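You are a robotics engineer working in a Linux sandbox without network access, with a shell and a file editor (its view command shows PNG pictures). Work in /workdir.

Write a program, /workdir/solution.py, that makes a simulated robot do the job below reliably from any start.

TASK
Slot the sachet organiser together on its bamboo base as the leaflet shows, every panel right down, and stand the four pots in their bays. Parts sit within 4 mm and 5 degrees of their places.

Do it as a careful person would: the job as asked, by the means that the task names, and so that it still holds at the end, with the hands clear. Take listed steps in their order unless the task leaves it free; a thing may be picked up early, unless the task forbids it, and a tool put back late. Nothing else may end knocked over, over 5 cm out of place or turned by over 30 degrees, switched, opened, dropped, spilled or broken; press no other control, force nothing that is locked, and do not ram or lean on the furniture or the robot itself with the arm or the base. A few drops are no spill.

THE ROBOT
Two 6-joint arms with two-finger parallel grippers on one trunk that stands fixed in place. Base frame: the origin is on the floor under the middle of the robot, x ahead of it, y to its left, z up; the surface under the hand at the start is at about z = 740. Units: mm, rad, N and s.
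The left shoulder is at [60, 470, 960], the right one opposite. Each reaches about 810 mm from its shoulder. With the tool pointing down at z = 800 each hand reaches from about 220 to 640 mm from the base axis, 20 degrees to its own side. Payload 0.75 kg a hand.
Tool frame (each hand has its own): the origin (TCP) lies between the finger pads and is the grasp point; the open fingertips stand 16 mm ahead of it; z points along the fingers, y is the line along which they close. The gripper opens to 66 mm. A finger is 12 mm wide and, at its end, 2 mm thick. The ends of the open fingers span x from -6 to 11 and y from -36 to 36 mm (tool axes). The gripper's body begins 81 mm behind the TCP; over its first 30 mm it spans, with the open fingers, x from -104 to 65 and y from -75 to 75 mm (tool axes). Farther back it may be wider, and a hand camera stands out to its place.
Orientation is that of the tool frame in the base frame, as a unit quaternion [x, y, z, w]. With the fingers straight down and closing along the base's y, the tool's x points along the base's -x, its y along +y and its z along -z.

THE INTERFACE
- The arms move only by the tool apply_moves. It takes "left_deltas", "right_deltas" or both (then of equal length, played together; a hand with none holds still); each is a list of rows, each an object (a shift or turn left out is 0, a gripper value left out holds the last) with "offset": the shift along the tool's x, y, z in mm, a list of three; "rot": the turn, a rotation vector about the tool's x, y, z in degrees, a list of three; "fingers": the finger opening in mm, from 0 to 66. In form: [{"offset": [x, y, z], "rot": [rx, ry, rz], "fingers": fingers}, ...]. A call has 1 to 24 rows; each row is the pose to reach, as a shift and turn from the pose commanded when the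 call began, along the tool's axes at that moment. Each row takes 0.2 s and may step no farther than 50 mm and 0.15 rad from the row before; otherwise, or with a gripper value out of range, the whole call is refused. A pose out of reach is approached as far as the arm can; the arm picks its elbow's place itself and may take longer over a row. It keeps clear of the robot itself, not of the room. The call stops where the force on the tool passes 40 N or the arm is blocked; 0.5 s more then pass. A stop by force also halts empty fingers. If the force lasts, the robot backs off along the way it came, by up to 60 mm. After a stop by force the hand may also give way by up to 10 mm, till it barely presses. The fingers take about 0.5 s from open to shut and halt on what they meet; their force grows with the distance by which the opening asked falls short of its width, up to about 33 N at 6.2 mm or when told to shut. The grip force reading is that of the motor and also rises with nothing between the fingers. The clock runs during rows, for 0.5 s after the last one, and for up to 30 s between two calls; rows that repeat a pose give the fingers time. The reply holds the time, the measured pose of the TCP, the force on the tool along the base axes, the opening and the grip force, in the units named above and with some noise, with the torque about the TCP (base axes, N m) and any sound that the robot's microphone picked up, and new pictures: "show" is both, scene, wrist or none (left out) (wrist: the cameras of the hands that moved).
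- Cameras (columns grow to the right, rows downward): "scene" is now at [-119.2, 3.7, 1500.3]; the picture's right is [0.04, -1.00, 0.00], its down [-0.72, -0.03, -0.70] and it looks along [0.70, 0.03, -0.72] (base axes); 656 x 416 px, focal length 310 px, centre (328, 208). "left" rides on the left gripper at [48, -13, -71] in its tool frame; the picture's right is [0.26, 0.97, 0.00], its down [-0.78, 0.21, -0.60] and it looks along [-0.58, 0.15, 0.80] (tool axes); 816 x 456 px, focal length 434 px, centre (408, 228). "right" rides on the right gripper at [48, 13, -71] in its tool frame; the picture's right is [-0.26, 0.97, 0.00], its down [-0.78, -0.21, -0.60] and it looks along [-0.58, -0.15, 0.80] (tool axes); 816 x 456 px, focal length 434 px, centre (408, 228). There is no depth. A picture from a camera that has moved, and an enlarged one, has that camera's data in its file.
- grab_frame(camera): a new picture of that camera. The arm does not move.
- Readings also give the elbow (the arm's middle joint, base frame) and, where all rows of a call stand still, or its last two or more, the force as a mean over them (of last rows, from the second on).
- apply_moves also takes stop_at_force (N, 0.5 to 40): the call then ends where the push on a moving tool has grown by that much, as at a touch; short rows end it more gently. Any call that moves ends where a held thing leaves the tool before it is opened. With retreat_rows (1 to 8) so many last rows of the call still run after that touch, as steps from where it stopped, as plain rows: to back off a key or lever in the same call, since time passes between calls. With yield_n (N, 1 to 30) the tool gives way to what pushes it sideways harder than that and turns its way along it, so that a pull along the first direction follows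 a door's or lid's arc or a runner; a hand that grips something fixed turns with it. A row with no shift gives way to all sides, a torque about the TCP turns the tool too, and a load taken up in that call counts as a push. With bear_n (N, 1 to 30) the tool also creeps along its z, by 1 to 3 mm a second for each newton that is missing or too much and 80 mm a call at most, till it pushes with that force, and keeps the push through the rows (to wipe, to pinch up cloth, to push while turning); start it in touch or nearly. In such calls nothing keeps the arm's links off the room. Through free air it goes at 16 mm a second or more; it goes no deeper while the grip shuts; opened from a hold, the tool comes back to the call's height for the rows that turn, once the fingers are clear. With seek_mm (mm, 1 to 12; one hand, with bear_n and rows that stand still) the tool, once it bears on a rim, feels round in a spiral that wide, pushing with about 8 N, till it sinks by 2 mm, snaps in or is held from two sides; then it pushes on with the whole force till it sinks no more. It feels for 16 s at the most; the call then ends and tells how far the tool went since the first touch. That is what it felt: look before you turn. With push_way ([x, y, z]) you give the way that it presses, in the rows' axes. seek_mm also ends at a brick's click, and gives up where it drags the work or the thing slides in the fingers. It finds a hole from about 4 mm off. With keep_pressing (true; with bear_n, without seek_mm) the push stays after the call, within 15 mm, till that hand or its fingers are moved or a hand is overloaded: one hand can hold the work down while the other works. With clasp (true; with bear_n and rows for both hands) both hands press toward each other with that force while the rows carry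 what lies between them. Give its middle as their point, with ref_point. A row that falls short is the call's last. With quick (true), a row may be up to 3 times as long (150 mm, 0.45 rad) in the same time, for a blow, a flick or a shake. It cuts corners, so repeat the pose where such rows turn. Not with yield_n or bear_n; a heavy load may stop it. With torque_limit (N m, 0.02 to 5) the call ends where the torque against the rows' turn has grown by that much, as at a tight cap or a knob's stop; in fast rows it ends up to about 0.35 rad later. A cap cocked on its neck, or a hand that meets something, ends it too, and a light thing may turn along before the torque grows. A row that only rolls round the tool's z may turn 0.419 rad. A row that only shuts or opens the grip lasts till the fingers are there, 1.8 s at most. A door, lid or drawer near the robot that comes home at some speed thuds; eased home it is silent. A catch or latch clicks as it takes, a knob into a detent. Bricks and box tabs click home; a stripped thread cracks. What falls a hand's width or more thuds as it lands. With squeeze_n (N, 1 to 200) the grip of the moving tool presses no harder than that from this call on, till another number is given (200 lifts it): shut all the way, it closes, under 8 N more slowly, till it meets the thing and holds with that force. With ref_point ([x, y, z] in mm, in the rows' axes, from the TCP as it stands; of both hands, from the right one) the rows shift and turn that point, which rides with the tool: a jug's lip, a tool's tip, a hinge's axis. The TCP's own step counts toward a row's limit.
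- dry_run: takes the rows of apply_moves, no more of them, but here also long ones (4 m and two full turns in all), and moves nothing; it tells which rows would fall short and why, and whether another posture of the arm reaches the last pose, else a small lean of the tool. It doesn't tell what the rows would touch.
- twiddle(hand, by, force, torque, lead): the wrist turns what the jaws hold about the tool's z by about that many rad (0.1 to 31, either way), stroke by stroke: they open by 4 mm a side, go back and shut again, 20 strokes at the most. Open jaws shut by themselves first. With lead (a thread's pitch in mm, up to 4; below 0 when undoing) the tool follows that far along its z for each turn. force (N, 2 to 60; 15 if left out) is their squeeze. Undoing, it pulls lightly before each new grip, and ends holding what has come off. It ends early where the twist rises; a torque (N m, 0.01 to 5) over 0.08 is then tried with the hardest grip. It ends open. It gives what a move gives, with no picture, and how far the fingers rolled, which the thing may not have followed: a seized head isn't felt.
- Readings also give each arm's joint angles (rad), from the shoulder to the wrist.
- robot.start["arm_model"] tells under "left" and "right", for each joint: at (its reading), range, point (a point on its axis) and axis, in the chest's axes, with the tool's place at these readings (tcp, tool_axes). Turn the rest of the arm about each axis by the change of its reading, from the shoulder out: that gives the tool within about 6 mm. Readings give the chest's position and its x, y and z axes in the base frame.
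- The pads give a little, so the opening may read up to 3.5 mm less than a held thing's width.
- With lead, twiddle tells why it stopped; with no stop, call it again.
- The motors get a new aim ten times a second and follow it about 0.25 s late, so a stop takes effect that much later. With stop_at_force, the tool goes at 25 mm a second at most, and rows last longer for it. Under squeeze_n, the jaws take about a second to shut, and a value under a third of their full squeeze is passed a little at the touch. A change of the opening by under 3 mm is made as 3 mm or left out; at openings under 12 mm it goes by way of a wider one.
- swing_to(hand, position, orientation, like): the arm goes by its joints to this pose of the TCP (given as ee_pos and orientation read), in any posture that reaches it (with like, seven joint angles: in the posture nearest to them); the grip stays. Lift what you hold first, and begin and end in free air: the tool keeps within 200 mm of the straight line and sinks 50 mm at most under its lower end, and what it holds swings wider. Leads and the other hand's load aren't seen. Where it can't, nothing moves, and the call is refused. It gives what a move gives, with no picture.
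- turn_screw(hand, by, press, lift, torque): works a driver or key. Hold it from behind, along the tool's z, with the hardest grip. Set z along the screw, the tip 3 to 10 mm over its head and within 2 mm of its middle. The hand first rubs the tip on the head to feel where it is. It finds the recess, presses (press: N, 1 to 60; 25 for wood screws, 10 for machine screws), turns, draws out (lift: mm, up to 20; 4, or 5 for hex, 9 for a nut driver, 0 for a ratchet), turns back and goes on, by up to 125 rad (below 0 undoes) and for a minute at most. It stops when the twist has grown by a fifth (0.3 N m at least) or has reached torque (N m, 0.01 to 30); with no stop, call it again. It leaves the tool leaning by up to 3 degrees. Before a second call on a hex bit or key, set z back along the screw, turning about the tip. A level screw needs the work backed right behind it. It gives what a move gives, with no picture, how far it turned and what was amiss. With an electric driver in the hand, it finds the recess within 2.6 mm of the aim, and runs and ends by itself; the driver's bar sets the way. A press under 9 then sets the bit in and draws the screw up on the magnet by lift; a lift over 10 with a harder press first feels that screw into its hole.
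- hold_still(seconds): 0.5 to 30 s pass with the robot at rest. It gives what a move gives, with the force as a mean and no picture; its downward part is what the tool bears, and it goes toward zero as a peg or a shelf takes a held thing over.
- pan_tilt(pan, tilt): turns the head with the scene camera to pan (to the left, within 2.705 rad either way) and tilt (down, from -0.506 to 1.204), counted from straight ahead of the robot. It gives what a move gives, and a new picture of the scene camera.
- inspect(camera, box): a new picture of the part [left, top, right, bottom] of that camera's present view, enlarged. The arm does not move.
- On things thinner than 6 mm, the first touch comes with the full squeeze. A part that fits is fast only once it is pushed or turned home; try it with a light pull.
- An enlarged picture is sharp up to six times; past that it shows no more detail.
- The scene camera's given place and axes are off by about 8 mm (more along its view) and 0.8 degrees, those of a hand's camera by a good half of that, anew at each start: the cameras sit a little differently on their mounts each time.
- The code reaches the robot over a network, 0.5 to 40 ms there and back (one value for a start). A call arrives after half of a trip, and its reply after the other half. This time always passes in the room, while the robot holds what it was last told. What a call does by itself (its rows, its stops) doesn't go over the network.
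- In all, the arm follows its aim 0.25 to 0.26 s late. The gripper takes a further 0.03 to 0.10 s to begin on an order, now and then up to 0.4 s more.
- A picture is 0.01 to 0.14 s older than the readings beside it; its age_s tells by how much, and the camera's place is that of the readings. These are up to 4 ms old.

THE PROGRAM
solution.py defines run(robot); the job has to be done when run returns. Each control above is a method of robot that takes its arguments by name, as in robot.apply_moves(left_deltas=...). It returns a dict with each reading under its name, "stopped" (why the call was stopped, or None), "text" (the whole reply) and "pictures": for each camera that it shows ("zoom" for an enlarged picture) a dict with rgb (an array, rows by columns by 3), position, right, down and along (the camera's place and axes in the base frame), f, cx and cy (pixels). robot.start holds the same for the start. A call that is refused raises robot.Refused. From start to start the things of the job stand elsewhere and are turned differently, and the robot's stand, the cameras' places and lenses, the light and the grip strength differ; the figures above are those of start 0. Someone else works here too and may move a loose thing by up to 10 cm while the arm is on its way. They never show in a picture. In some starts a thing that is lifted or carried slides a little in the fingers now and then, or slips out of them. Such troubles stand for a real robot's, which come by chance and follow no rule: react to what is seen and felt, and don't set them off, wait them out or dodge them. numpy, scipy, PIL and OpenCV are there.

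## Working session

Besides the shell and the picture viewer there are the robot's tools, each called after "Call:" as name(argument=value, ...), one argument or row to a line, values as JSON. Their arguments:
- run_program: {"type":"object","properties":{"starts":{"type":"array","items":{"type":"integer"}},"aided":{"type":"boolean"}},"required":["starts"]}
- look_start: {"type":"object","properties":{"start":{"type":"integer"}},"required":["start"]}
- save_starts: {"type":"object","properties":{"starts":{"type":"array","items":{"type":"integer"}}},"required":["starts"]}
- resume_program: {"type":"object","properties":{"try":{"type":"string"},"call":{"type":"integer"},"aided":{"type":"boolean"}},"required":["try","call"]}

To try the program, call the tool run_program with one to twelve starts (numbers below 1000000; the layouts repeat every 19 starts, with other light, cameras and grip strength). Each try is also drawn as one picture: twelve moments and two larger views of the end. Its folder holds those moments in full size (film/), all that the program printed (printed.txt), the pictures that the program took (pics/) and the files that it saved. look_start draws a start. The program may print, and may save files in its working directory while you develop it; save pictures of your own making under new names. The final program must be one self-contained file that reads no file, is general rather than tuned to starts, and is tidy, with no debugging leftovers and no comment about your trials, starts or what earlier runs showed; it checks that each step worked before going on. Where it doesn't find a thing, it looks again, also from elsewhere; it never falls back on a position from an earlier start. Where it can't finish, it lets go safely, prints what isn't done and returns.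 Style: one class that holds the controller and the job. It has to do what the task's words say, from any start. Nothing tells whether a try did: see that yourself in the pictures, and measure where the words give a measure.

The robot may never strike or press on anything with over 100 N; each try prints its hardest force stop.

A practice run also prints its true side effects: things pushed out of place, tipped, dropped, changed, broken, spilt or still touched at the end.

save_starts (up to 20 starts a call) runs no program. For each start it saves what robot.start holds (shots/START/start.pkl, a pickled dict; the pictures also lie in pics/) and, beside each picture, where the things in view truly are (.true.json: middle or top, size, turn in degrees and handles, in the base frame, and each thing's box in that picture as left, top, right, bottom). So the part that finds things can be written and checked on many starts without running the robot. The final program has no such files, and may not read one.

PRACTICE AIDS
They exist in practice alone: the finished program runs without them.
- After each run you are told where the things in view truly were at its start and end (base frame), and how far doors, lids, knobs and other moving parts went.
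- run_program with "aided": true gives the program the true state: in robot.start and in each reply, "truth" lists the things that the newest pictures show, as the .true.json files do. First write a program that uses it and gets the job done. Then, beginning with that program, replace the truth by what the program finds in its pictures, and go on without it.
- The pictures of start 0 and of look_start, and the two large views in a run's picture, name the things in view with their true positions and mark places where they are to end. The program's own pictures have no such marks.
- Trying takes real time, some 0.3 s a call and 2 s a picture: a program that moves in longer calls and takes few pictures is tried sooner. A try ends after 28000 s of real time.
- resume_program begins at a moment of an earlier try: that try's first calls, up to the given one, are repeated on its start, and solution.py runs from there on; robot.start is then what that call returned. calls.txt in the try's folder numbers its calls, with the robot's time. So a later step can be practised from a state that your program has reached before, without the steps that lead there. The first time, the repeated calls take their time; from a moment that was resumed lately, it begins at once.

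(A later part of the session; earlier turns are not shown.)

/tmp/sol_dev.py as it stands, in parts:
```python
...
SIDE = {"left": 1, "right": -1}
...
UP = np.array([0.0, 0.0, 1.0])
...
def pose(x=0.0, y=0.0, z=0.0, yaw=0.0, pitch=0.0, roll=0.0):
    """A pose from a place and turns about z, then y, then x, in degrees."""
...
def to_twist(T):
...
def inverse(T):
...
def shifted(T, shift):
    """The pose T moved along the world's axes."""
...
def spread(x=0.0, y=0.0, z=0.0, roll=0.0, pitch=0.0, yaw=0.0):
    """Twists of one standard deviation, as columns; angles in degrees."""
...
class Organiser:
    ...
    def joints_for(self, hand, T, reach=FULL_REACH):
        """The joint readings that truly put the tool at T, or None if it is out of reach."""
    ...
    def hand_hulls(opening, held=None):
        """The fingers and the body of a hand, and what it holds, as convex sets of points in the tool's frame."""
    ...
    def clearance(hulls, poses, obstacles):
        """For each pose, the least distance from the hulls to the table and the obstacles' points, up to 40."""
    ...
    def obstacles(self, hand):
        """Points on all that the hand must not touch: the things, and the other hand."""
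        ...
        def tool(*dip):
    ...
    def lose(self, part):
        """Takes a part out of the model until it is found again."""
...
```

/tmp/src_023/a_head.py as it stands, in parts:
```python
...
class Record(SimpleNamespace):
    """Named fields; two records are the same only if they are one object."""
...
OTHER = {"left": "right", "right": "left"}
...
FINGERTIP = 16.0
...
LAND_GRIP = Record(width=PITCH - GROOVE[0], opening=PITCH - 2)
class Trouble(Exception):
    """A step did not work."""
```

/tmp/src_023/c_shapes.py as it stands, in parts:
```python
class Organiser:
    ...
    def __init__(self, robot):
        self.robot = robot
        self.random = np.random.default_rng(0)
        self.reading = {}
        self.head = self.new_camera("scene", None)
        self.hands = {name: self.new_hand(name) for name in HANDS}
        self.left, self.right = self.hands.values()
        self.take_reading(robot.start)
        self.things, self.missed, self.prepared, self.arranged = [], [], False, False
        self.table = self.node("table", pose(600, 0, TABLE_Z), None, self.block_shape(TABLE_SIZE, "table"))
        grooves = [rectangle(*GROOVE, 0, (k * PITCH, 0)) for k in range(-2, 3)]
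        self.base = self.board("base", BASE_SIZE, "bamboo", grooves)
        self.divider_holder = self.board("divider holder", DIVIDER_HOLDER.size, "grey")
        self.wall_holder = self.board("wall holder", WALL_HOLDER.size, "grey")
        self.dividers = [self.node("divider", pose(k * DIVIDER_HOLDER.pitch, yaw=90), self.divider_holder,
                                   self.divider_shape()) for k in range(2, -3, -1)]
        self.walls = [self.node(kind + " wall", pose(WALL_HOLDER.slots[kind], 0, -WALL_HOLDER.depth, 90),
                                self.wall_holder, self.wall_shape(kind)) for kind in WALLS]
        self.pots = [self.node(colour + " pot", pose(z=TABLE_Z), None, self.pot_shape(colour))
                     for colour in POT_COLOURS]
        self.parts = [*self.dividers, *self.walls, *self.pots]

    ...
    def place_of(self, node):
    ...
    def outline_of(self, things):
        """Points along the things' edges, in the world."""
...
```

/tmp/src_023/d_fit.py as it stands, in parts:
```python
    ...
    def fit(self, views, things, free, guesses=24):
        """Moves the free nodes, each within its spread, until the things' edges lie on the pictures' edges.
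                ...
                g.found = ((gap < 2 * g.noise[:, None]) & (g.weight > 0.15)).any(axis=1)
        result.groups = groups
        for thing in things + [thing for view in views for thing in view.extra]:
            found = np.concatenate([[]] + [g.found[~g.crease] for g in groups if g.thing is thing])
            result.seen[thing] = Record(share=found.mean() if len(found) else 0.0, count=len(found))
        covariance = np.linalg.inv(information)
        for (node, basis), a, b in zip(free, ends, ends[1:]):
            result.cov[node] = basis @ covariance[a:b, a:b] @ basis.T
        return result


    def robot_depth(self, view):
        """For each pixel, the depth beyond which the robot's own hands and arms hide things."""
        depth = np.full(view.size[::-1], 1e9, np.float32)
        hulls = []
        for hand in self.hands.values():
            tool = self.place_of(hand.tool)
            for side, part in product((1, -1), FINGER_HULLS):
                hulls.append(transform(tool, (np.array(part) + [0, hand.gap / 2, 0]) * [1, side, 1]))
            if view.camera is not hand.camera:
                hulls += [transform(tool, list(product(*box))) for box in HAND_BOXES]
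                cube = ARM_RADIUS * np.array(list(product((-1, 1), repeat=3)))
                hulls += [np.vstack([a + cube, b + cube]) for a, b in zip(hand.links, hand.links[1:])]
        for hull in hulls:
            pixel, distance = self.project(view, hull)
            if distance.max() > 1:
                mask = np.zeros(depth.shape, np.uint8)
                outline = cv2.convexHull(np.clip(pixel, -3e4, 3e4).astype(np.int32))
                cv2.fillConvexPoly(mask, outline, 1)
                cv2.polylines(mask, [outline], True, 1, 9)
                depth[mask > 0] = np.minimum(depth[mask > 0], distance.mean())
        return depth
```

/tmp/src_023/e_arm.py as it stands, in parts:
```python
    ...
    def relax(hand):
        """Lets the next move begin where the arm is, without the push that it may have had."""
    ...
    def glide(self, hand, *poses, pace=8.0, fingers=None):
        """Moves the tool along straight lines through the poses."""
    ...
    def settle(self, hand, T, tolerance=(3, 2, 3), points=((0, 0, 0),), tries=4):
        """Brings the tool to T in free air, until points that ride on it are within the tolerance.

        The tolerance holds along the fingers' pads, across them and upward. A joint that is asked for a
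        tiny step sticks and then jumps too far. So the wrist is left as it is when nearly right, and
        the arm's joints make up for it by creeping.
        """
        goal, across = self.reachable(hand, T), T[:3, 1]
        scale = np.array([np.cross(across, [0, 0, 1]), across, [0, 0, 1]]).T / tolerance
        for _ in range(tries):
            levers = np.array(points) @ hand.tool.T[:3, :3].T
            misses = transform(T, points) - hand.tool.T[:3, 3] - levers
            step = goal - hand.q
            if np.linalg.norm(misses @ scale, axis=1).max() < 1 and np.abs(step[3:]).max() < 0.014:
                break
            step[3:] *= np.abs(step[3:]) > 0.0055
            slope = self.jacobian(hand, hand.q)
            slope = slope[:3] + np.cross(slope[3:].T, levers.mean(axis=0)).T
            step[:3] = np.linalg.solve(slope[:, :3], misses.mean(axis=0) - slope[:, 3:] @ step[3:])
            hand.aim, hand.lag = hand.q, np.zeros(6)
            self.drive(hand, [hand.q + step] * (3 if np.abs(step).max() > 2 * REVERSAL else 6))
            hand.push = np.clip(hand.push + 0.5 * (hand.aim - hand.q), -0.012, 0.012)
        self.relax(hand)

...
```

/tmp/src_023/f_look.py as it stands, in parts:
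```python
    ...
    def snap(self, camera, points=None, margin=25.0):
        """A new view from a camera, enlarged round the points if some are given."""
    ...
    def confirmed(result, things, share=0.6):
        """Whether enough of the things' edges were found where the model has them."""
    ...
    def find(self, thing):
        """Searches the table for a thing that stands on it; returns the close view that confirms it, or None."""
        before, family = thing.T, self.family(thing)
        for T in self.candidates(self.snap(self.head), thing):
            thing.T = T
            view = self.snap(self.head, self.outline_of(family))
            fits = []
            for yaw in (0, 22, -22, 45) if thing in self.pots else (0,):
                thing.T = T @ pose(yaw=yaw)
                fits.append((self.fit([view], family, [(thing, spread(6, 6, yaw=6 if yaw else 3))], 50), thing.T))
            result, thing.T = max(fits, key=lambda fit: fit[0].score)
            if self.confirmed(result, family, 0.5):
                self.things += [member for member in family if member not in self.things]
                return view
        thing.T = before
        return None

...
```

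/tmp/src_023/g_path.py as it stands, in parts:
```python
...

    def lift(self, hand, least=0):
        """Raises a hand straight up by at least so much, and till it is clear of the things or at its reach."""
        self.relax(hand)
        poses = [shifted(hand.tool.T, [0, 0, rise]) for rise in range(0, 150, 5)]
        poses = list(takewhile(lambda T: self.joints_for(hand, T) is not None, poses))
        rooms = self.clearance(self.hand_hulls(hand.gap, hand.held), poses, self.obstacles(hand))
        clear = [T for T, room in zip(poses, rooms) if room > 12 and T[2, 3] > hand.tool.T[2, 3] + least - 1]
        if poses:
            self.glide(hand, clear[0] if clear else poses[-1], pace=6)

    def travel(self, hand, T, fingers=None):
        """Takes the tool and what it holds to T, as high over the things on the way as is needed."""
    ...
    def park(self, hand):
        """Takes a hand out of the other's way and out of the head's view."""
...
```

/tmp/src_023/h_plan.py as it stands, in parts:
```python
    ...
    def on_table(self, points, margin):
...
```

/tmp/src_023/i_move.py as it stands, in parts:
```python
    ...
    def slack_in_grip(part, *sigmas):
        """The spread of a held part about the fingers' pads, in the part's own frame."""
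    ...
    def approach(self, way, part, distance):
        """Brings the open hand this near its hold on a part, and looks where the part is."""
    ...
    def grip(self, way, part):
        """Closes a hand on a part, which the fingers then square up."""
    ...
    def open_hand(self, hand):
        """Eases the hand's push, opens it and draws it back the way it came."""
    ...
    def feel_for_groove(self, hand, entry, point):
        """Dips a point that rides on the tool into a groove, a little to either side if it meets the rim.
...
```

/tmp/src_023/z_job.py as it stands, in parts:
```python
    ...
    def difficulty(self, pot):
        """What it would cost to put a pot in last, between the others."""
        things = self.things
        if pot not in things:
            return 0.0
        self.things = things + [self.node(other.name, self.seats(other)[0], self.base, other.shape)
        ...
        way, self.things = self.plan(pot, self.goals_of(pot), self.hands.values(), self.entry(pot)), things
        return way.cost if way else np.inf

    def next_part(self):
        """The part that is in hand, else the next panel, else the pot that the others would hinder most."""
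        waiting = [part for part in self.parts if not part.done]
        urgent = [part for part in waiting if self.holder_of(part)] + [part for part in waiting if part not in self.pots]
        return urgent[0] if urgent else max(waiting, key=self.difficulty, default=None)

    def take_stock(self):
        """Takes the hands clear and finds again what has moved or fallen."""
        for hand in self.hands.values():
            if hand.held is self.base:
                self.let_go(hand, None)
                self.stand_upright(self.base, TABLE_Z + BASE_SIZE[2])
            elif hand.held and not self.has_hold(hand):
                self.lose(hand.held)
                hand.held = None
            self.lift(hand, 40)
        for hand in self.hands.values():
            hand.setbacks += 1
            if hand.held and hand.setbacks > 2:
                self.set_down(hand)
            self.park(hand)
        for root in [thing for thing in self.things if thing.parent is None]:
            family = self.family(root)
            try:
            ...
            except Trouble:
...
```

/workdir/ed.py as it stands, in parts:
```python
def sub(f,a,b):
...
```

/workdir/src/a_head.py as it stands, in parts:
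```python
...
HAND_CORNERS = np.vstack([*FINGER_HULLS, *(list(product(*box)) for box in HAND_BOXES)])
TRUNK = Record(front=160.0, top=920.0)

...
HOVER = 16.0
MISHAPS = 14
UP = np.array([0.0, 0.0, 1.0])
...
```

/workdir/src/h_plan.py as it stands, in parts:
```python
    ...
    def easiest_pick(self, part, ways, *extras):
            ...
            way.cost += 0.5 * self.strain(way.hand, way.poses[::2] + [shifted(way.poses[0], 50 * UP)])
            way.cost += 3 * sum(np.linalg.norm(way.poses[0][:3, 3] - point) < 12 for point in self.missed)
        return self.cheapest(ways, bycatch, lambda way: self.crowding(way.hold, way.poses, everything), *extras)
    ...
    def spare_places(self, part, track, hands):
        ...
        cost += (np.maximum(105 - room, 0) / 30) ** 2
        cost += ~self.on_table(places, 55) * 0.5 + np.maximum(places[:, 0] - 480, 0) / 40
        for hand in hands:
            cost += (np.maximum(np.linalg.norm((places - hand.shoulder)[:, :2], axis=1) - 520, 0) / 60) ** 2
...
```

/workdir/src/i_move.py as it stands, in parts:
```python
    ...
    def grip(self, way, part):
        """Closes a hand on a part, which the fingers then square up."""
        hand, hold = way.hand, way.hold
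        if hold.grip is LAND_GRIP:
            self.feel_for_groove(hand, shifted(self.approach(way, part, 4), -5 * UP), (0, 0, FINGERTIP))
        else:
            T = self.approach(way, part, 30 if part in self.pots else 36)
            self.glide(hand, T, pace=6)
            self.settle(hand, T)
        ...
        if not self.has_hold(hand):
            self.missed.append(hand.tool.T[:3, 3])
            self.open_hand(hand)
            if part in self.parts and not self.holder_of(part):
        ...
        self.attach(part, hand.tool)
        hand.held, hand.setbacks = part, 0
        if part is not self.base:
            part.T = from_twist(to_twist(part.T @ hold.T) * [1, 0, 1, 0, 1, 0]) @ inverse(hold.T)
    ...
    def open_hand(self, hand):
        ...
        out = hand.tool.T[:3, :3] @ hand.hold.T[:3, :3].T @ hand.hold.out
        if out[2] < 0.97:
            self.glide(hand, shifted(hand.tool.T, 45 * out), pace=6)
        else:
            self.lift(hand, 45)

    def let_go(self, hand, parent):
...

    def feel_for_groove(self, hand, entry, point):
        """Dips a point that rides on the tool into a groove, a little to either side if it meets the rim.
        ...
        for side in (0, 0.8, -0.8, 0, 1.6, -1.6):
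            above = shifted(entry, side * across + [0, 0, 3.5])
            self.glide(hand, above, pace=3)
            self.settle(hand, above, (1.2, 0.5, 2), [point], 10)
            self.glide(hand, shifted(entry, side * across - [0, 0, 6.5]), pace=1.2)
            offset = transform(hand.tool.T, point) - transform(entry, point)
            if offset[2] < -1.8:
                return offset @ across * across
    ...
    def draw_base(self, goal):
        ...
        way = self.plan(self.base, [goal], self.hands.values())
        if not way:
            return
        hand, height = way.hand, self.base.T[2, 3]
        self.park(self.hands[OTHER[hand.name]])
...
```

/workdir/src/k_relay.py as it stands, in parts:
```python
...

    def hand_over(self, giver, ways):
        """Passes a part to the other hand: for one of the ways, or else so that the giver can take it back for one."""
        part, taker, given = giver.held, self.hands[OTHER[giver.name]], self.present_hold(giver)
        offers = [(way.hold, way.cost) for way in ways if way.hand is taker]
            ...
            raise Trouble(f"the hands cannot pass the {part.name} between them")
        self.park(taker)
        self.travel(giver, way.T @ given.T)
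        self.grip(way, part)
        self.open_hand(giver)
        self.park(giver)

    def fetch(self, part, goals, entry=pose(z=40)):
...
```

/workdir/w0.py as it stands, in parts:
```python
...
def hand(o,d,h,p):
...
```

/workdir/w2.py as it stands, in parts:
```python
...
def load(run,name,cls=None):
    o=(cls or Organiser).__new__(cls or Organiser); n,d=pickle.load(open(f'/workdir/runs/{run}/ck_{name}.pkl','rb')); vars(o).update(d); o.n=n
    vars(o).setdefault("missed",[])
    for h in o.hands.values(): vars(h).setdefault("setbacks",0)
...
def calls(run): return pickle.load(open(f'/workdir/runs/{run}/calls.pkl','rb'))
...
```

```bash
cd /workdir && for r in runs/02[012]_*; do grep -A6 HANDOVER $r/log.txt | grep -E "look|HANDOVER" | sed "s|^|${r#runs/} |" | cut -c1-130; done | grep -A1 HANDOVER | grep -v "^--" | awk '/HANDOVER/{h=$5" "$6;next}{print h, $0}'
```

```text
right notched 021_start46 [429 674s] look notche [  0.3  -0.5   1.6  -8.6  -5.5 -19.2] l 0.7/1.4 | 0.81/208 min 0.81
right notched 021_start47 [417 654s] look notche [-1.2  1.7  0.7 57.3  2.7 -8. ] l 0.9/2.6 | 0.90/212 min 0.90
right low 021_start48 [349 562s] look low wa [ 3.7  8.4  3.1 62.5  9.4 -1.7] l 1.6/2.2 | 0.85/342 min 0.85
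left green 021_start48 [568 892s] look green  [  0.3  -2.9  -1.1 -20.4  -3.2   1.9] r 1.1/4.3 | 0.93/249 min 0.93
right notched 021_start51 [486 756s] look notche [-0.5 -1.2 -1.4  3.2  1.2  1.6] l 1.0/3.1 | 0.91/254 min 0.91
right low 021_start52 [405 654s] look base [-0.1  0.4  0.   0.   0.   1.5] | 0.76/419 0.60/80 min 0.60
right low 021_start52 [417 671s] look low wa [ 0.2 -1.   0.3 -7.7  0.7 -0.2] l 0.5/3.8 | 0.96/311 min 0.96
left divider 021_start54 [220 373s] look divide [-2.4 -0.5  0.9  3.8  9.3 -1.2] r 0.5/0.7 | 0.87/142 min 0.87
right divider 021_start54 [235 411s] look divide [-2.7  1.3 -0.2  0.2  1.1 -2.5] l 0.8/3.1 | 0.85/359 min 0.85
right tall 021_start54 [390 686s] look tall w [  1.   -0.8  -1.8 -16.5  -5.6  -4.5] l 0.6/2.0 | 0.84/277 min 0.84
left divider 021_start55 [351 573s] look divide [ 1.5 -3.2 -2.2 -9.2 10.1  9.3] r 0.5/2.2 | 0.67/187 min 0.67
left divider 022_start57 [187 320s] look divide [ 0.   0.2  1.4  3.  -0.9  2.6] r 0.9/4.5 | 0.84/125 min 0.84
right divider 022_start57 [203 358s] look divide [ 1.8  0.2 -1.5 -5.8  9.2  0.2] l 0.9/1.3 | 0.76/225 min 0.76
right notched 022_start57 [484 813s] look notche [-0.6 -3.  -0.5 -0.1  5.3 -6.2] l 1.1/2.4 | 0.83/298 min 0.83
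right tall 022_start58 [413 681s] look tall w [ -0.   -0.3   0.7 -25.3   5.   -2.1] l 0.9/1.1 | 0.71/320 min 0.71
left divider 022_start59 [258 432s] look divide [ 0.5 -0.8 -0.5  7.8  4.5  0.5] r 0.7/1.0 | 0.75/300 min 0.75
right low 022_start59 [403 674s] look low wa [ 0.1 -1.1  0.   1.5 -2.5 -1.8] l 0.8/1.0 | 0.89/271 min 0.89
left divider 022_start61 [492 891s] look divide [ -0.3  -8.6   1.7 -69.    2.3   3.1] r 0.8/1.5 | 0.97/256 min 0.97
right divider 022_start61 [509 926s] look divide [0.8 1.2 0.5 2.7 1.9 2.7] l 1.0/1.6 | 0.87/301 min 0.87
right low 022_start61 [693 1231s] look low wa [-0.6  3.2  1.3 97.1  3.1 -1.7] l 0.9/2.2 | 0.91/328 min 0.91
right low 022_start61 [712 1266s] look low wa [-1.  -0.6 -1.5  2.1  1.4 -1.5] l 1.5/2.8 | 0.82/363 min 0.82
left divider 022_start62 [282 476s] look divide [-1.7 -1.7 -1.1 85.8 -4.8 -7.3] r 0.5/1.9 | 0.74/186 min 0.74
left divider 022_start62 [301 510s] look divide [   1.4   -3.6    2.  -138.1    4.3    2.7] r 1.4/2.1 | 0.98/224 min 0.98
left divider 022_start62 [321 546s] look-WIDE divide [0. 0. 0. 0. 0. 0.] r 0.0/0.0 | 0.27/171 min 0.27
right divider 022_start62 [371 654s] look divide [  2.8   1.9  -2.8   2.1 -14.    0.1] l 0.7/0.8 | 0.96/242 min 0.96
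right low 022_start63 [417 684s] look low wa [  1.2   0.3  -2.3  -9.2 -23.4   0.9] l 1.1/2.8 | 0.84/218 min 0.84
right tall 022_start65 [363 610s] look tall w [-2.1 -0.4 -2.7  0.3  2.5  0.6] l 0.8/0.7 | 0.84/210 min 0.84
right notched 022_start66 [434 686s] look notche [  0.1  -3.2  -0.9 -42.4 -18.  -12.1] l 0.9/1.0 | 0.83/204 min 0.83
right low 022_start67 [378 594s] look low wa [-1.1 -2.5 -1.5 -3.9  2.1 -0.9] l 0.6/2.0 | 0.87/318 min 0.87
right blue 022_start67 [528 829s] look blue p [ 1.8  6.  -0.4 20.5 -2.3  6.8] l 2.5/2.3 | 0.85/214 min 0.85grep: runs/020_start0/log.txt: No such file or directory
```

```bash
cd /workdir && ls runs/022_start57 | tr '\n' ' ' && python3 - <<'E'
from w2 import *
for ck in ('trouble2','trouble3'):
    o=load('022_start57',ck,Dry)
    for h in o.hands.values(): print(ck,h.name,h.tool.T[:3,3].round(),'z',h.tool.T[:3,2].round(2),'x',h.tool.T[:3,0].round(2),h.held and h.held.name,h.gap)
    for h in o.hands.values():
        hulls=o.hand_hulls(h.gap,h.held); ob=o.obstacles(h)
        for name,d in (('up',UP),('back',-h.tool.T[:3,2]),('side',np.array([0,SIDE[h.name],0]))):
            P=[shifted(h.tool.T,k*d) for k in range(0,160,20)]
            print(h.name,name,o.clearance(hulls,P,ob).round(),[int(o.joints_for(h,T) is not None) for T in P])
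E
```

```text
calls.pkl calls.txt ck_over1.pkl ck_over2.pkl ck_over3.pkl ck_prepared.pkl ck_put1.pkl ck_put10.pkl ck_put11.pkl ck_put12.pkl ck_put13.pkl ck_put14.pkl ck_put15.pkl ck_put16.pkl ck_put2.pkl ck_put3.pkl ck_put4.pkl ck_put5.pkl ck_put6.pkl ck_put7.pkl ck_put8.pkl ck_put9.pkl ck_trouble1.pkl ck_trouble2.pkl ck_trouble3.pkl ck_trouble4.pkl ck_trouble5.pkl ck_views1.pkl ck_views2.pkl ck_views3.pkl film film.png log.txt ov pics printed.txt solution.py trouble2 left [324. -47. 957.] z [ 0.82 -0.29 -0.49] x [ 0.22 -0.63  0.75] divider 2.9
trouble2 right [ 408. -114.  967.] z [-0.69  0.68 -0.27] x [-0.5  -0.17  0.85] None 19.8
left up [ 7.  3.  9. 15. 23. 32. 40. 40.] [1, 1, 1, 1, 1, 1, 1, 1]
left back [ 7. 17. 36. 40. 40. 40. 40. 40.] [1, 1, 1, 1, 1, 1, 1, 1]
left side [ 7.  7. 15. 30. 40. 40. 40. 40.] [1, 1, 1, 1, 1, 1, 1, 1]
right up [ 7. -0. -2.  7. 18. 29. 40. 40.] [1, 1, 1, 1, 1, 1, 1, 1]
right back [ 7. 11. 23. 36. 40. 40. 40. 40.] [1, 1, 1, 1, 1, 1, 1, 1]
right side [ 7.  6. 18. 34. 40. 40. 40. 40.] [1, 1, 1, 1, 1, 1, 1, 1]
trouble3 left [ 331.  -45. 1030.] z [ 0.83 -0.29 -0.47] x [ 0.22 -0.6   0.77] divider 3.3
trouble3 right [ 410. -115. 1088.] z [-0.69  0.67 -0.27] x [-0.49 -0.15  0.86] None 20.5
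left up [-2.  4.  3. -1.  8. 17. 24. 30.] [1, 1, 1, 1, 1, 1, 1, 1]
left back [-2.  2. 21. 40. 40. 40. 40. 40.] [1, 1, 1, 1, 1, 1, 1, 1]
left side [-2.  6. 12. 25. 40. 40. 40. 40.] [1, 1, 1, 1, 1, 1, 1, 1]
right up [-3.  2. 13. 27. 40. 40. 40. 40.] [1, 1, 1, 1, 1, 1, 0, 0]
right back [-3.  8. 26. 40. 40. 40. 40. 40.] [1, 1, 1, 1, 1, 1, 0, 0]
right side [-3.  5. 12. 26. 40. 40. 40. 40.] [1, 1, 1, 1, 1, 1, 1, 1]
```

```bash
cd /workdir && python3 - <<'E'
from w2 import *
last=None
for n,k,kw,r in calls('022_start62'):
    if 'left_deltas' in kw and abs(r['left_ee_pos'][1]-560)<15 and r['left_ee_pos'][2]>1100: print(n,r['left_ee_pos'],end='; ')
E
```

```text
3 [294.2, 559.2, 1119.0]; 38 [294.2, 562.8, 1120.6]; 87 [295.8, 561.5, 1121.2]; 207 [294.8, 561.4, 1121.1]; 220 [296.3, 561.1, 1120.8]; 248 [295.2, 561.8, 1122.6]; 261 [295.2, 562.0, 1121.1]; 287 [294.7, 562.0, 1120.2]; 307 [295.5, 561.8, 1121.6]; 327 [295.0, 561.6, 1120.9]; 340 [295.9, 562.4, 1120.2]; 524 [295.5, 562.7, 1119.9]; 537 [296.7, 561.4, 1120.5]; 626 [295.8, 562.3, 1119.5]; 638 [294.8, 562.0, 1119.6]; 793 [295.9, 562.3, 1119.0]; 
```

```bash
cd /workdir && cat > /tmp/e1.py <<'E'
from ed import sub
# A: dip along the hold's way out
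sub('i_move.py','''    def feel_for_groove(self, hand, entry, point):''','''    def feel_for_groove(self, hand, entry, point, out=UP):''')
sub('i_move.py','''            above = shifted(entry, side * across + [0, 0, 3.5])''','''            above = shifted(entry, side * across + 3.5 * out)''')
sub('i_move.py','''shifted(entry, side * across - [0, 0, 6.5])''','''shifted(entry, side * across - 6.5 * out)''')
sub('i_move.py','''            if offset[2] < -1.8:''','''            if offset @ out < -1.8:''')
sub('i_move.py','''        hand, hold = way.hand, way.hold
        if hold.grip is LAND_GRIP:
            self.feel_for_groove(hand, shifted(self.approach(way, part, 4), -5 * UP), (0, 0, FINGERTIP))
''','''        hand, hold = way.hand, way.hold
        self.tried.append((self.place_of(part) @ hold.T)[:3, 3])
        if hold.grip is LAND_GRIP:
            T, out = self.approach(way, part, 4), self.place_of(part)[:3, :3] @ hold.out
            self.feel_for_groove(hand, shifted(T, -5 * out), (0, 0, FINGERTIP), out)
''')
# B
sub('i_move.py','''            self.missed.append(hand.tool.T[:3, 3])
''','')
sub('i_move.py','''        hand.held, hand.setbacks = part, 0
''','''        hand.held, hand.setbacks, self.tried = part, 0, []
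''')
sub('h_plan.py','''for point in self.missed)''','''for point in self.tried)''')
sub('c_shapes.py','self.things, self.missed,','self.things, self.tried,')
# C
sub('e_arm.py','''        scale = np.array([np.cross(across, [0, 0, 1]), across, [0, 0, 1]]).T / tolerance
''','''        scale = np.array([np.cross(across, UP), across, UP]).T / tolerance
        if np.abs(goal - hand.q).max() > 0.06:
            self.glide(hand, T, pace=6)
''')
# D
sub('d_fit.py','''        return result


    def robot_depth''','''        return result

    def best_fit(self, views, things, basis, guesses):
        """Fits the things from each guess of the first one's pose, and keeps the best."""
        fits = []
        for guess in guesses:
            things[0].T = guess
            fits.append((self.fit(views, things, [(things[0], basis)], 50), things[0].T))
        result, things[0].T = max(fits, key=lambda fit: fit[0].score)
        return result

    def robot_depth''')
sub('f_look.py','''            fits = []
            for yaw in (0, 22, -22, 45) if thing in self.pots else (0,):
                thing.T = T @ pose(yaw=yaw)
                fits.append((self.fit([view], family, [(thing, spread(6, 6, yaw=6 if yaw else 3))], 50), thing.T))
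            result, thing.T = max(fits, key=lambda fit: fit[0].score)
''','''            yaws, doubt = ((0, 22, -22, 45), 6) if thing in self.pots else ((0,), 3)
            result = self.best_fit([view], family, spread(6, 6, yaw=doubt), [T @ pose(yaw=yaw) for yaw in yaws])
''')
sub('k_relay.py','''    def hand_over(self, giver, ways):
        """Passes a part to the other hand: for one of the ways, or else so that the giver can take it back for one."""
''','''    def meeting(self, giver, ways):
        """Where and how the other hand takes a part over: for one of the ways, or to give it back for one."""
''')
sub('k_relay.py','''        self.park(taker)
        self.travel(giver, way.T @ given.T)
        self.grip(way, part)
        self.open_hand(giver)
        self.park(giver)
''','''        return way

    def swing_in_grip(self, hand):
        """Measures how a part lies in the fingers; returns by how many degrees it has swung there."""
        part, before = hand.held, hand.held.T
        views = [self.snap(hand.camera), self.snap(self.head, self.outline_of([part]), 60)]
        swings = [pose(z=FINGERTIP, pitch=angle) @ pose(z=-FINGERTIP) @ before for angle in range(-48, 49, 12)]
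        if not self.confirmed(self.best_fit(views, [part], self.slack_in_grip(part, 2, 1, 2, 1, 4, 1), swings), [part]):
            part.T = before
        return np.degrees(np.linalg.norm(to_twist(inverse(before) @ part.T)[3:]))

    def hand_over(self, giver, ways):
        """Passes a part to the other hand."""
        part = giver.held
        self.park(self.hands[OTHER[giver.name]])
        for _ in range(3):
            way = self.meeting(giver, ways)
            self.travel(giver, way.T @ inverse(part.T))
            if self.swing_in_grip(giver) < 8:
                break
        self.grip(way, part)
        self.open_hand(giver)
        self.get_clear(giver)
        self.park(giver)
''')
sub('k_relay.py','''            if not way:
                raise Trouble(f"no hand can get hold of the {part.name}")''','''            if not way:
                self.lose(part)
                raise Trouble(f"no hand can get hold of the {part.name}")''')
# E
sub('g_path.py','''    def lift(self, hand, least=0):
        """Raises a hand straight up by at least so much, and till it is clear of the things or at its reach."""
        self.relax(hand)
        poses = [shifted(hand.tool.T, [0, 0, rise]) for rise in range(0, 150, 5)]
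        poses = list(takewhile(lambda T: self.joints_for(hand, T) is not None, poses))
        rooms = self.clearance(self.hand_hulls(hand.gap, hand.held), poses, self.obstacles(hand))
        clear = [T for T, room in zip(poses, rooms) if room > 12 and T[2, 3] > hand.tool.T[2, 3] + least - 1]
        if poses:
            self.glide(hand, clear[0] if clear else poses[-1], pace=6)
''','''    def lift(self, hand, least, out=UP):
        """Draws a hand straight out by at least so much, and on till it is clear of the things or at its reach."""
        self.relax(hand)
        poses = [shifted(hand.tool.T, distance * out) for distance in range(0, 150, 5)]
        poses = list(takewhile(lambda T: self.joints_for(hand, T) is not None, poses))
        rooms = self.clearance(self.hand_hulls(hand.gap, hand.held), poses, self.obstacles(hand))
        clear = [T for T, room in zip(poses, rooms) if room > 12 and (T - hand.tool.T)[:3, 3] @ out > least - 1]
        if poses:
            self.glide(hand, clear[0] if clear else poses[-1], pace=6)

    def get_clear(self, hand):
        """Draws a hand up or, if it is empty and that way is freer, back along its fingers."""
        def room(out):
            poses = [shifted(hand.tool.T, distance * out) for distance in (15, 30, 45, 60)]
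            return self.clearance(self.hand_hulls(hand.gap), poses, self.obstacles(hand)).sum()

        self.lift(hand, 40, UP if hand.held else max(UP, -hand.tool.T[:3, 2], key=room))
''')
sub('i_move.py','''        if out[2] < 0.97:
            self.glide(hand, shifted(hand.tool.T, 45 * out), pace=6)
        else:
            self.lift(hand, 45)
''','''        self.lift(hand, 45, UP if out[2] > 0.97 else out)
''')
sub('z_job.py','''        for hand in self.hands.values():
            if hand.held is self.base:''','''        for hand in sorted(self.hands.values(), key=lambda hand: hand.held is not None):
            if hand.held is self.base:''')
sub('z_job.py','''                hand.held = None
            self.lift(hand, 40)
''','''                hand.held = None
            self.get_clear(hand)
''')
sub('z_job.py','''                self.lift(hand, 40)
                self.park(hand)''','''                self.get_clear(hand)
                self.park(hand)''')
sub('a_head.py','TRUNK = Record(front=160.0','TRUNK = Record(front=170.0')
sub('a_head.py','MISHAPS = 14','MISHAPS = 24')
sub('h_plan.py','''        cost += ~self.on_table(places, 55) * 0.5 + np.maximum(places[:, 0] - 480, 0) / 40
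''','''        cost += sum(~self.on_table(places, margin) * 0.25 for margin in (55, 55, 80, 110))
        cost += np.maximum(places[:, 0] - 480, 0) / 40
''')
E
python3 /tmp/e1.py && sed -i 's/vars(o).setdefault("missed",\[\])/vars(o).setdefault("tried",[])/' w2.py && cat t37.py | head -40; cat ed.py
```

```text
from w2 import *
import glob,traceback
# whole job, dry, on the real surveyed states
fs=sorted(glob.glob('runs/01[678]_*/ck_prepared.pkl'),key=lambda f:int(f.split('start')[1].split('/')[0]))
for f in fs:
    if sys.argv[1:] and f.split('start')[1].split('/')[0] not in sys.argv[1:]: continue
    o=load(f.split('/')[1],'prepared',Dry); t=time.time(); o.take_stock=lambda:None
    try: o.work()
    except Exception as e: o.note('TROUBLE',traceback.format_exc() if not isinstance(e,Trouble) else e)
    print(f.split('start')[1][:2],'%.0fs'%(time.time()-t),o.base.T[:2,3].round(),round(heading(o.base.T)),'|'.join(x.replace('grip ','').replace('tilt','') for x in o.out),flush=True)
def sub(f,a,b):
    f='/workdir/src/'+f if '/' not in f else f
    s=open(f).read(); assert s.count(a)==1,(f,a,s.count(a)); open(f,'w').write(s.replace(a,b))
```

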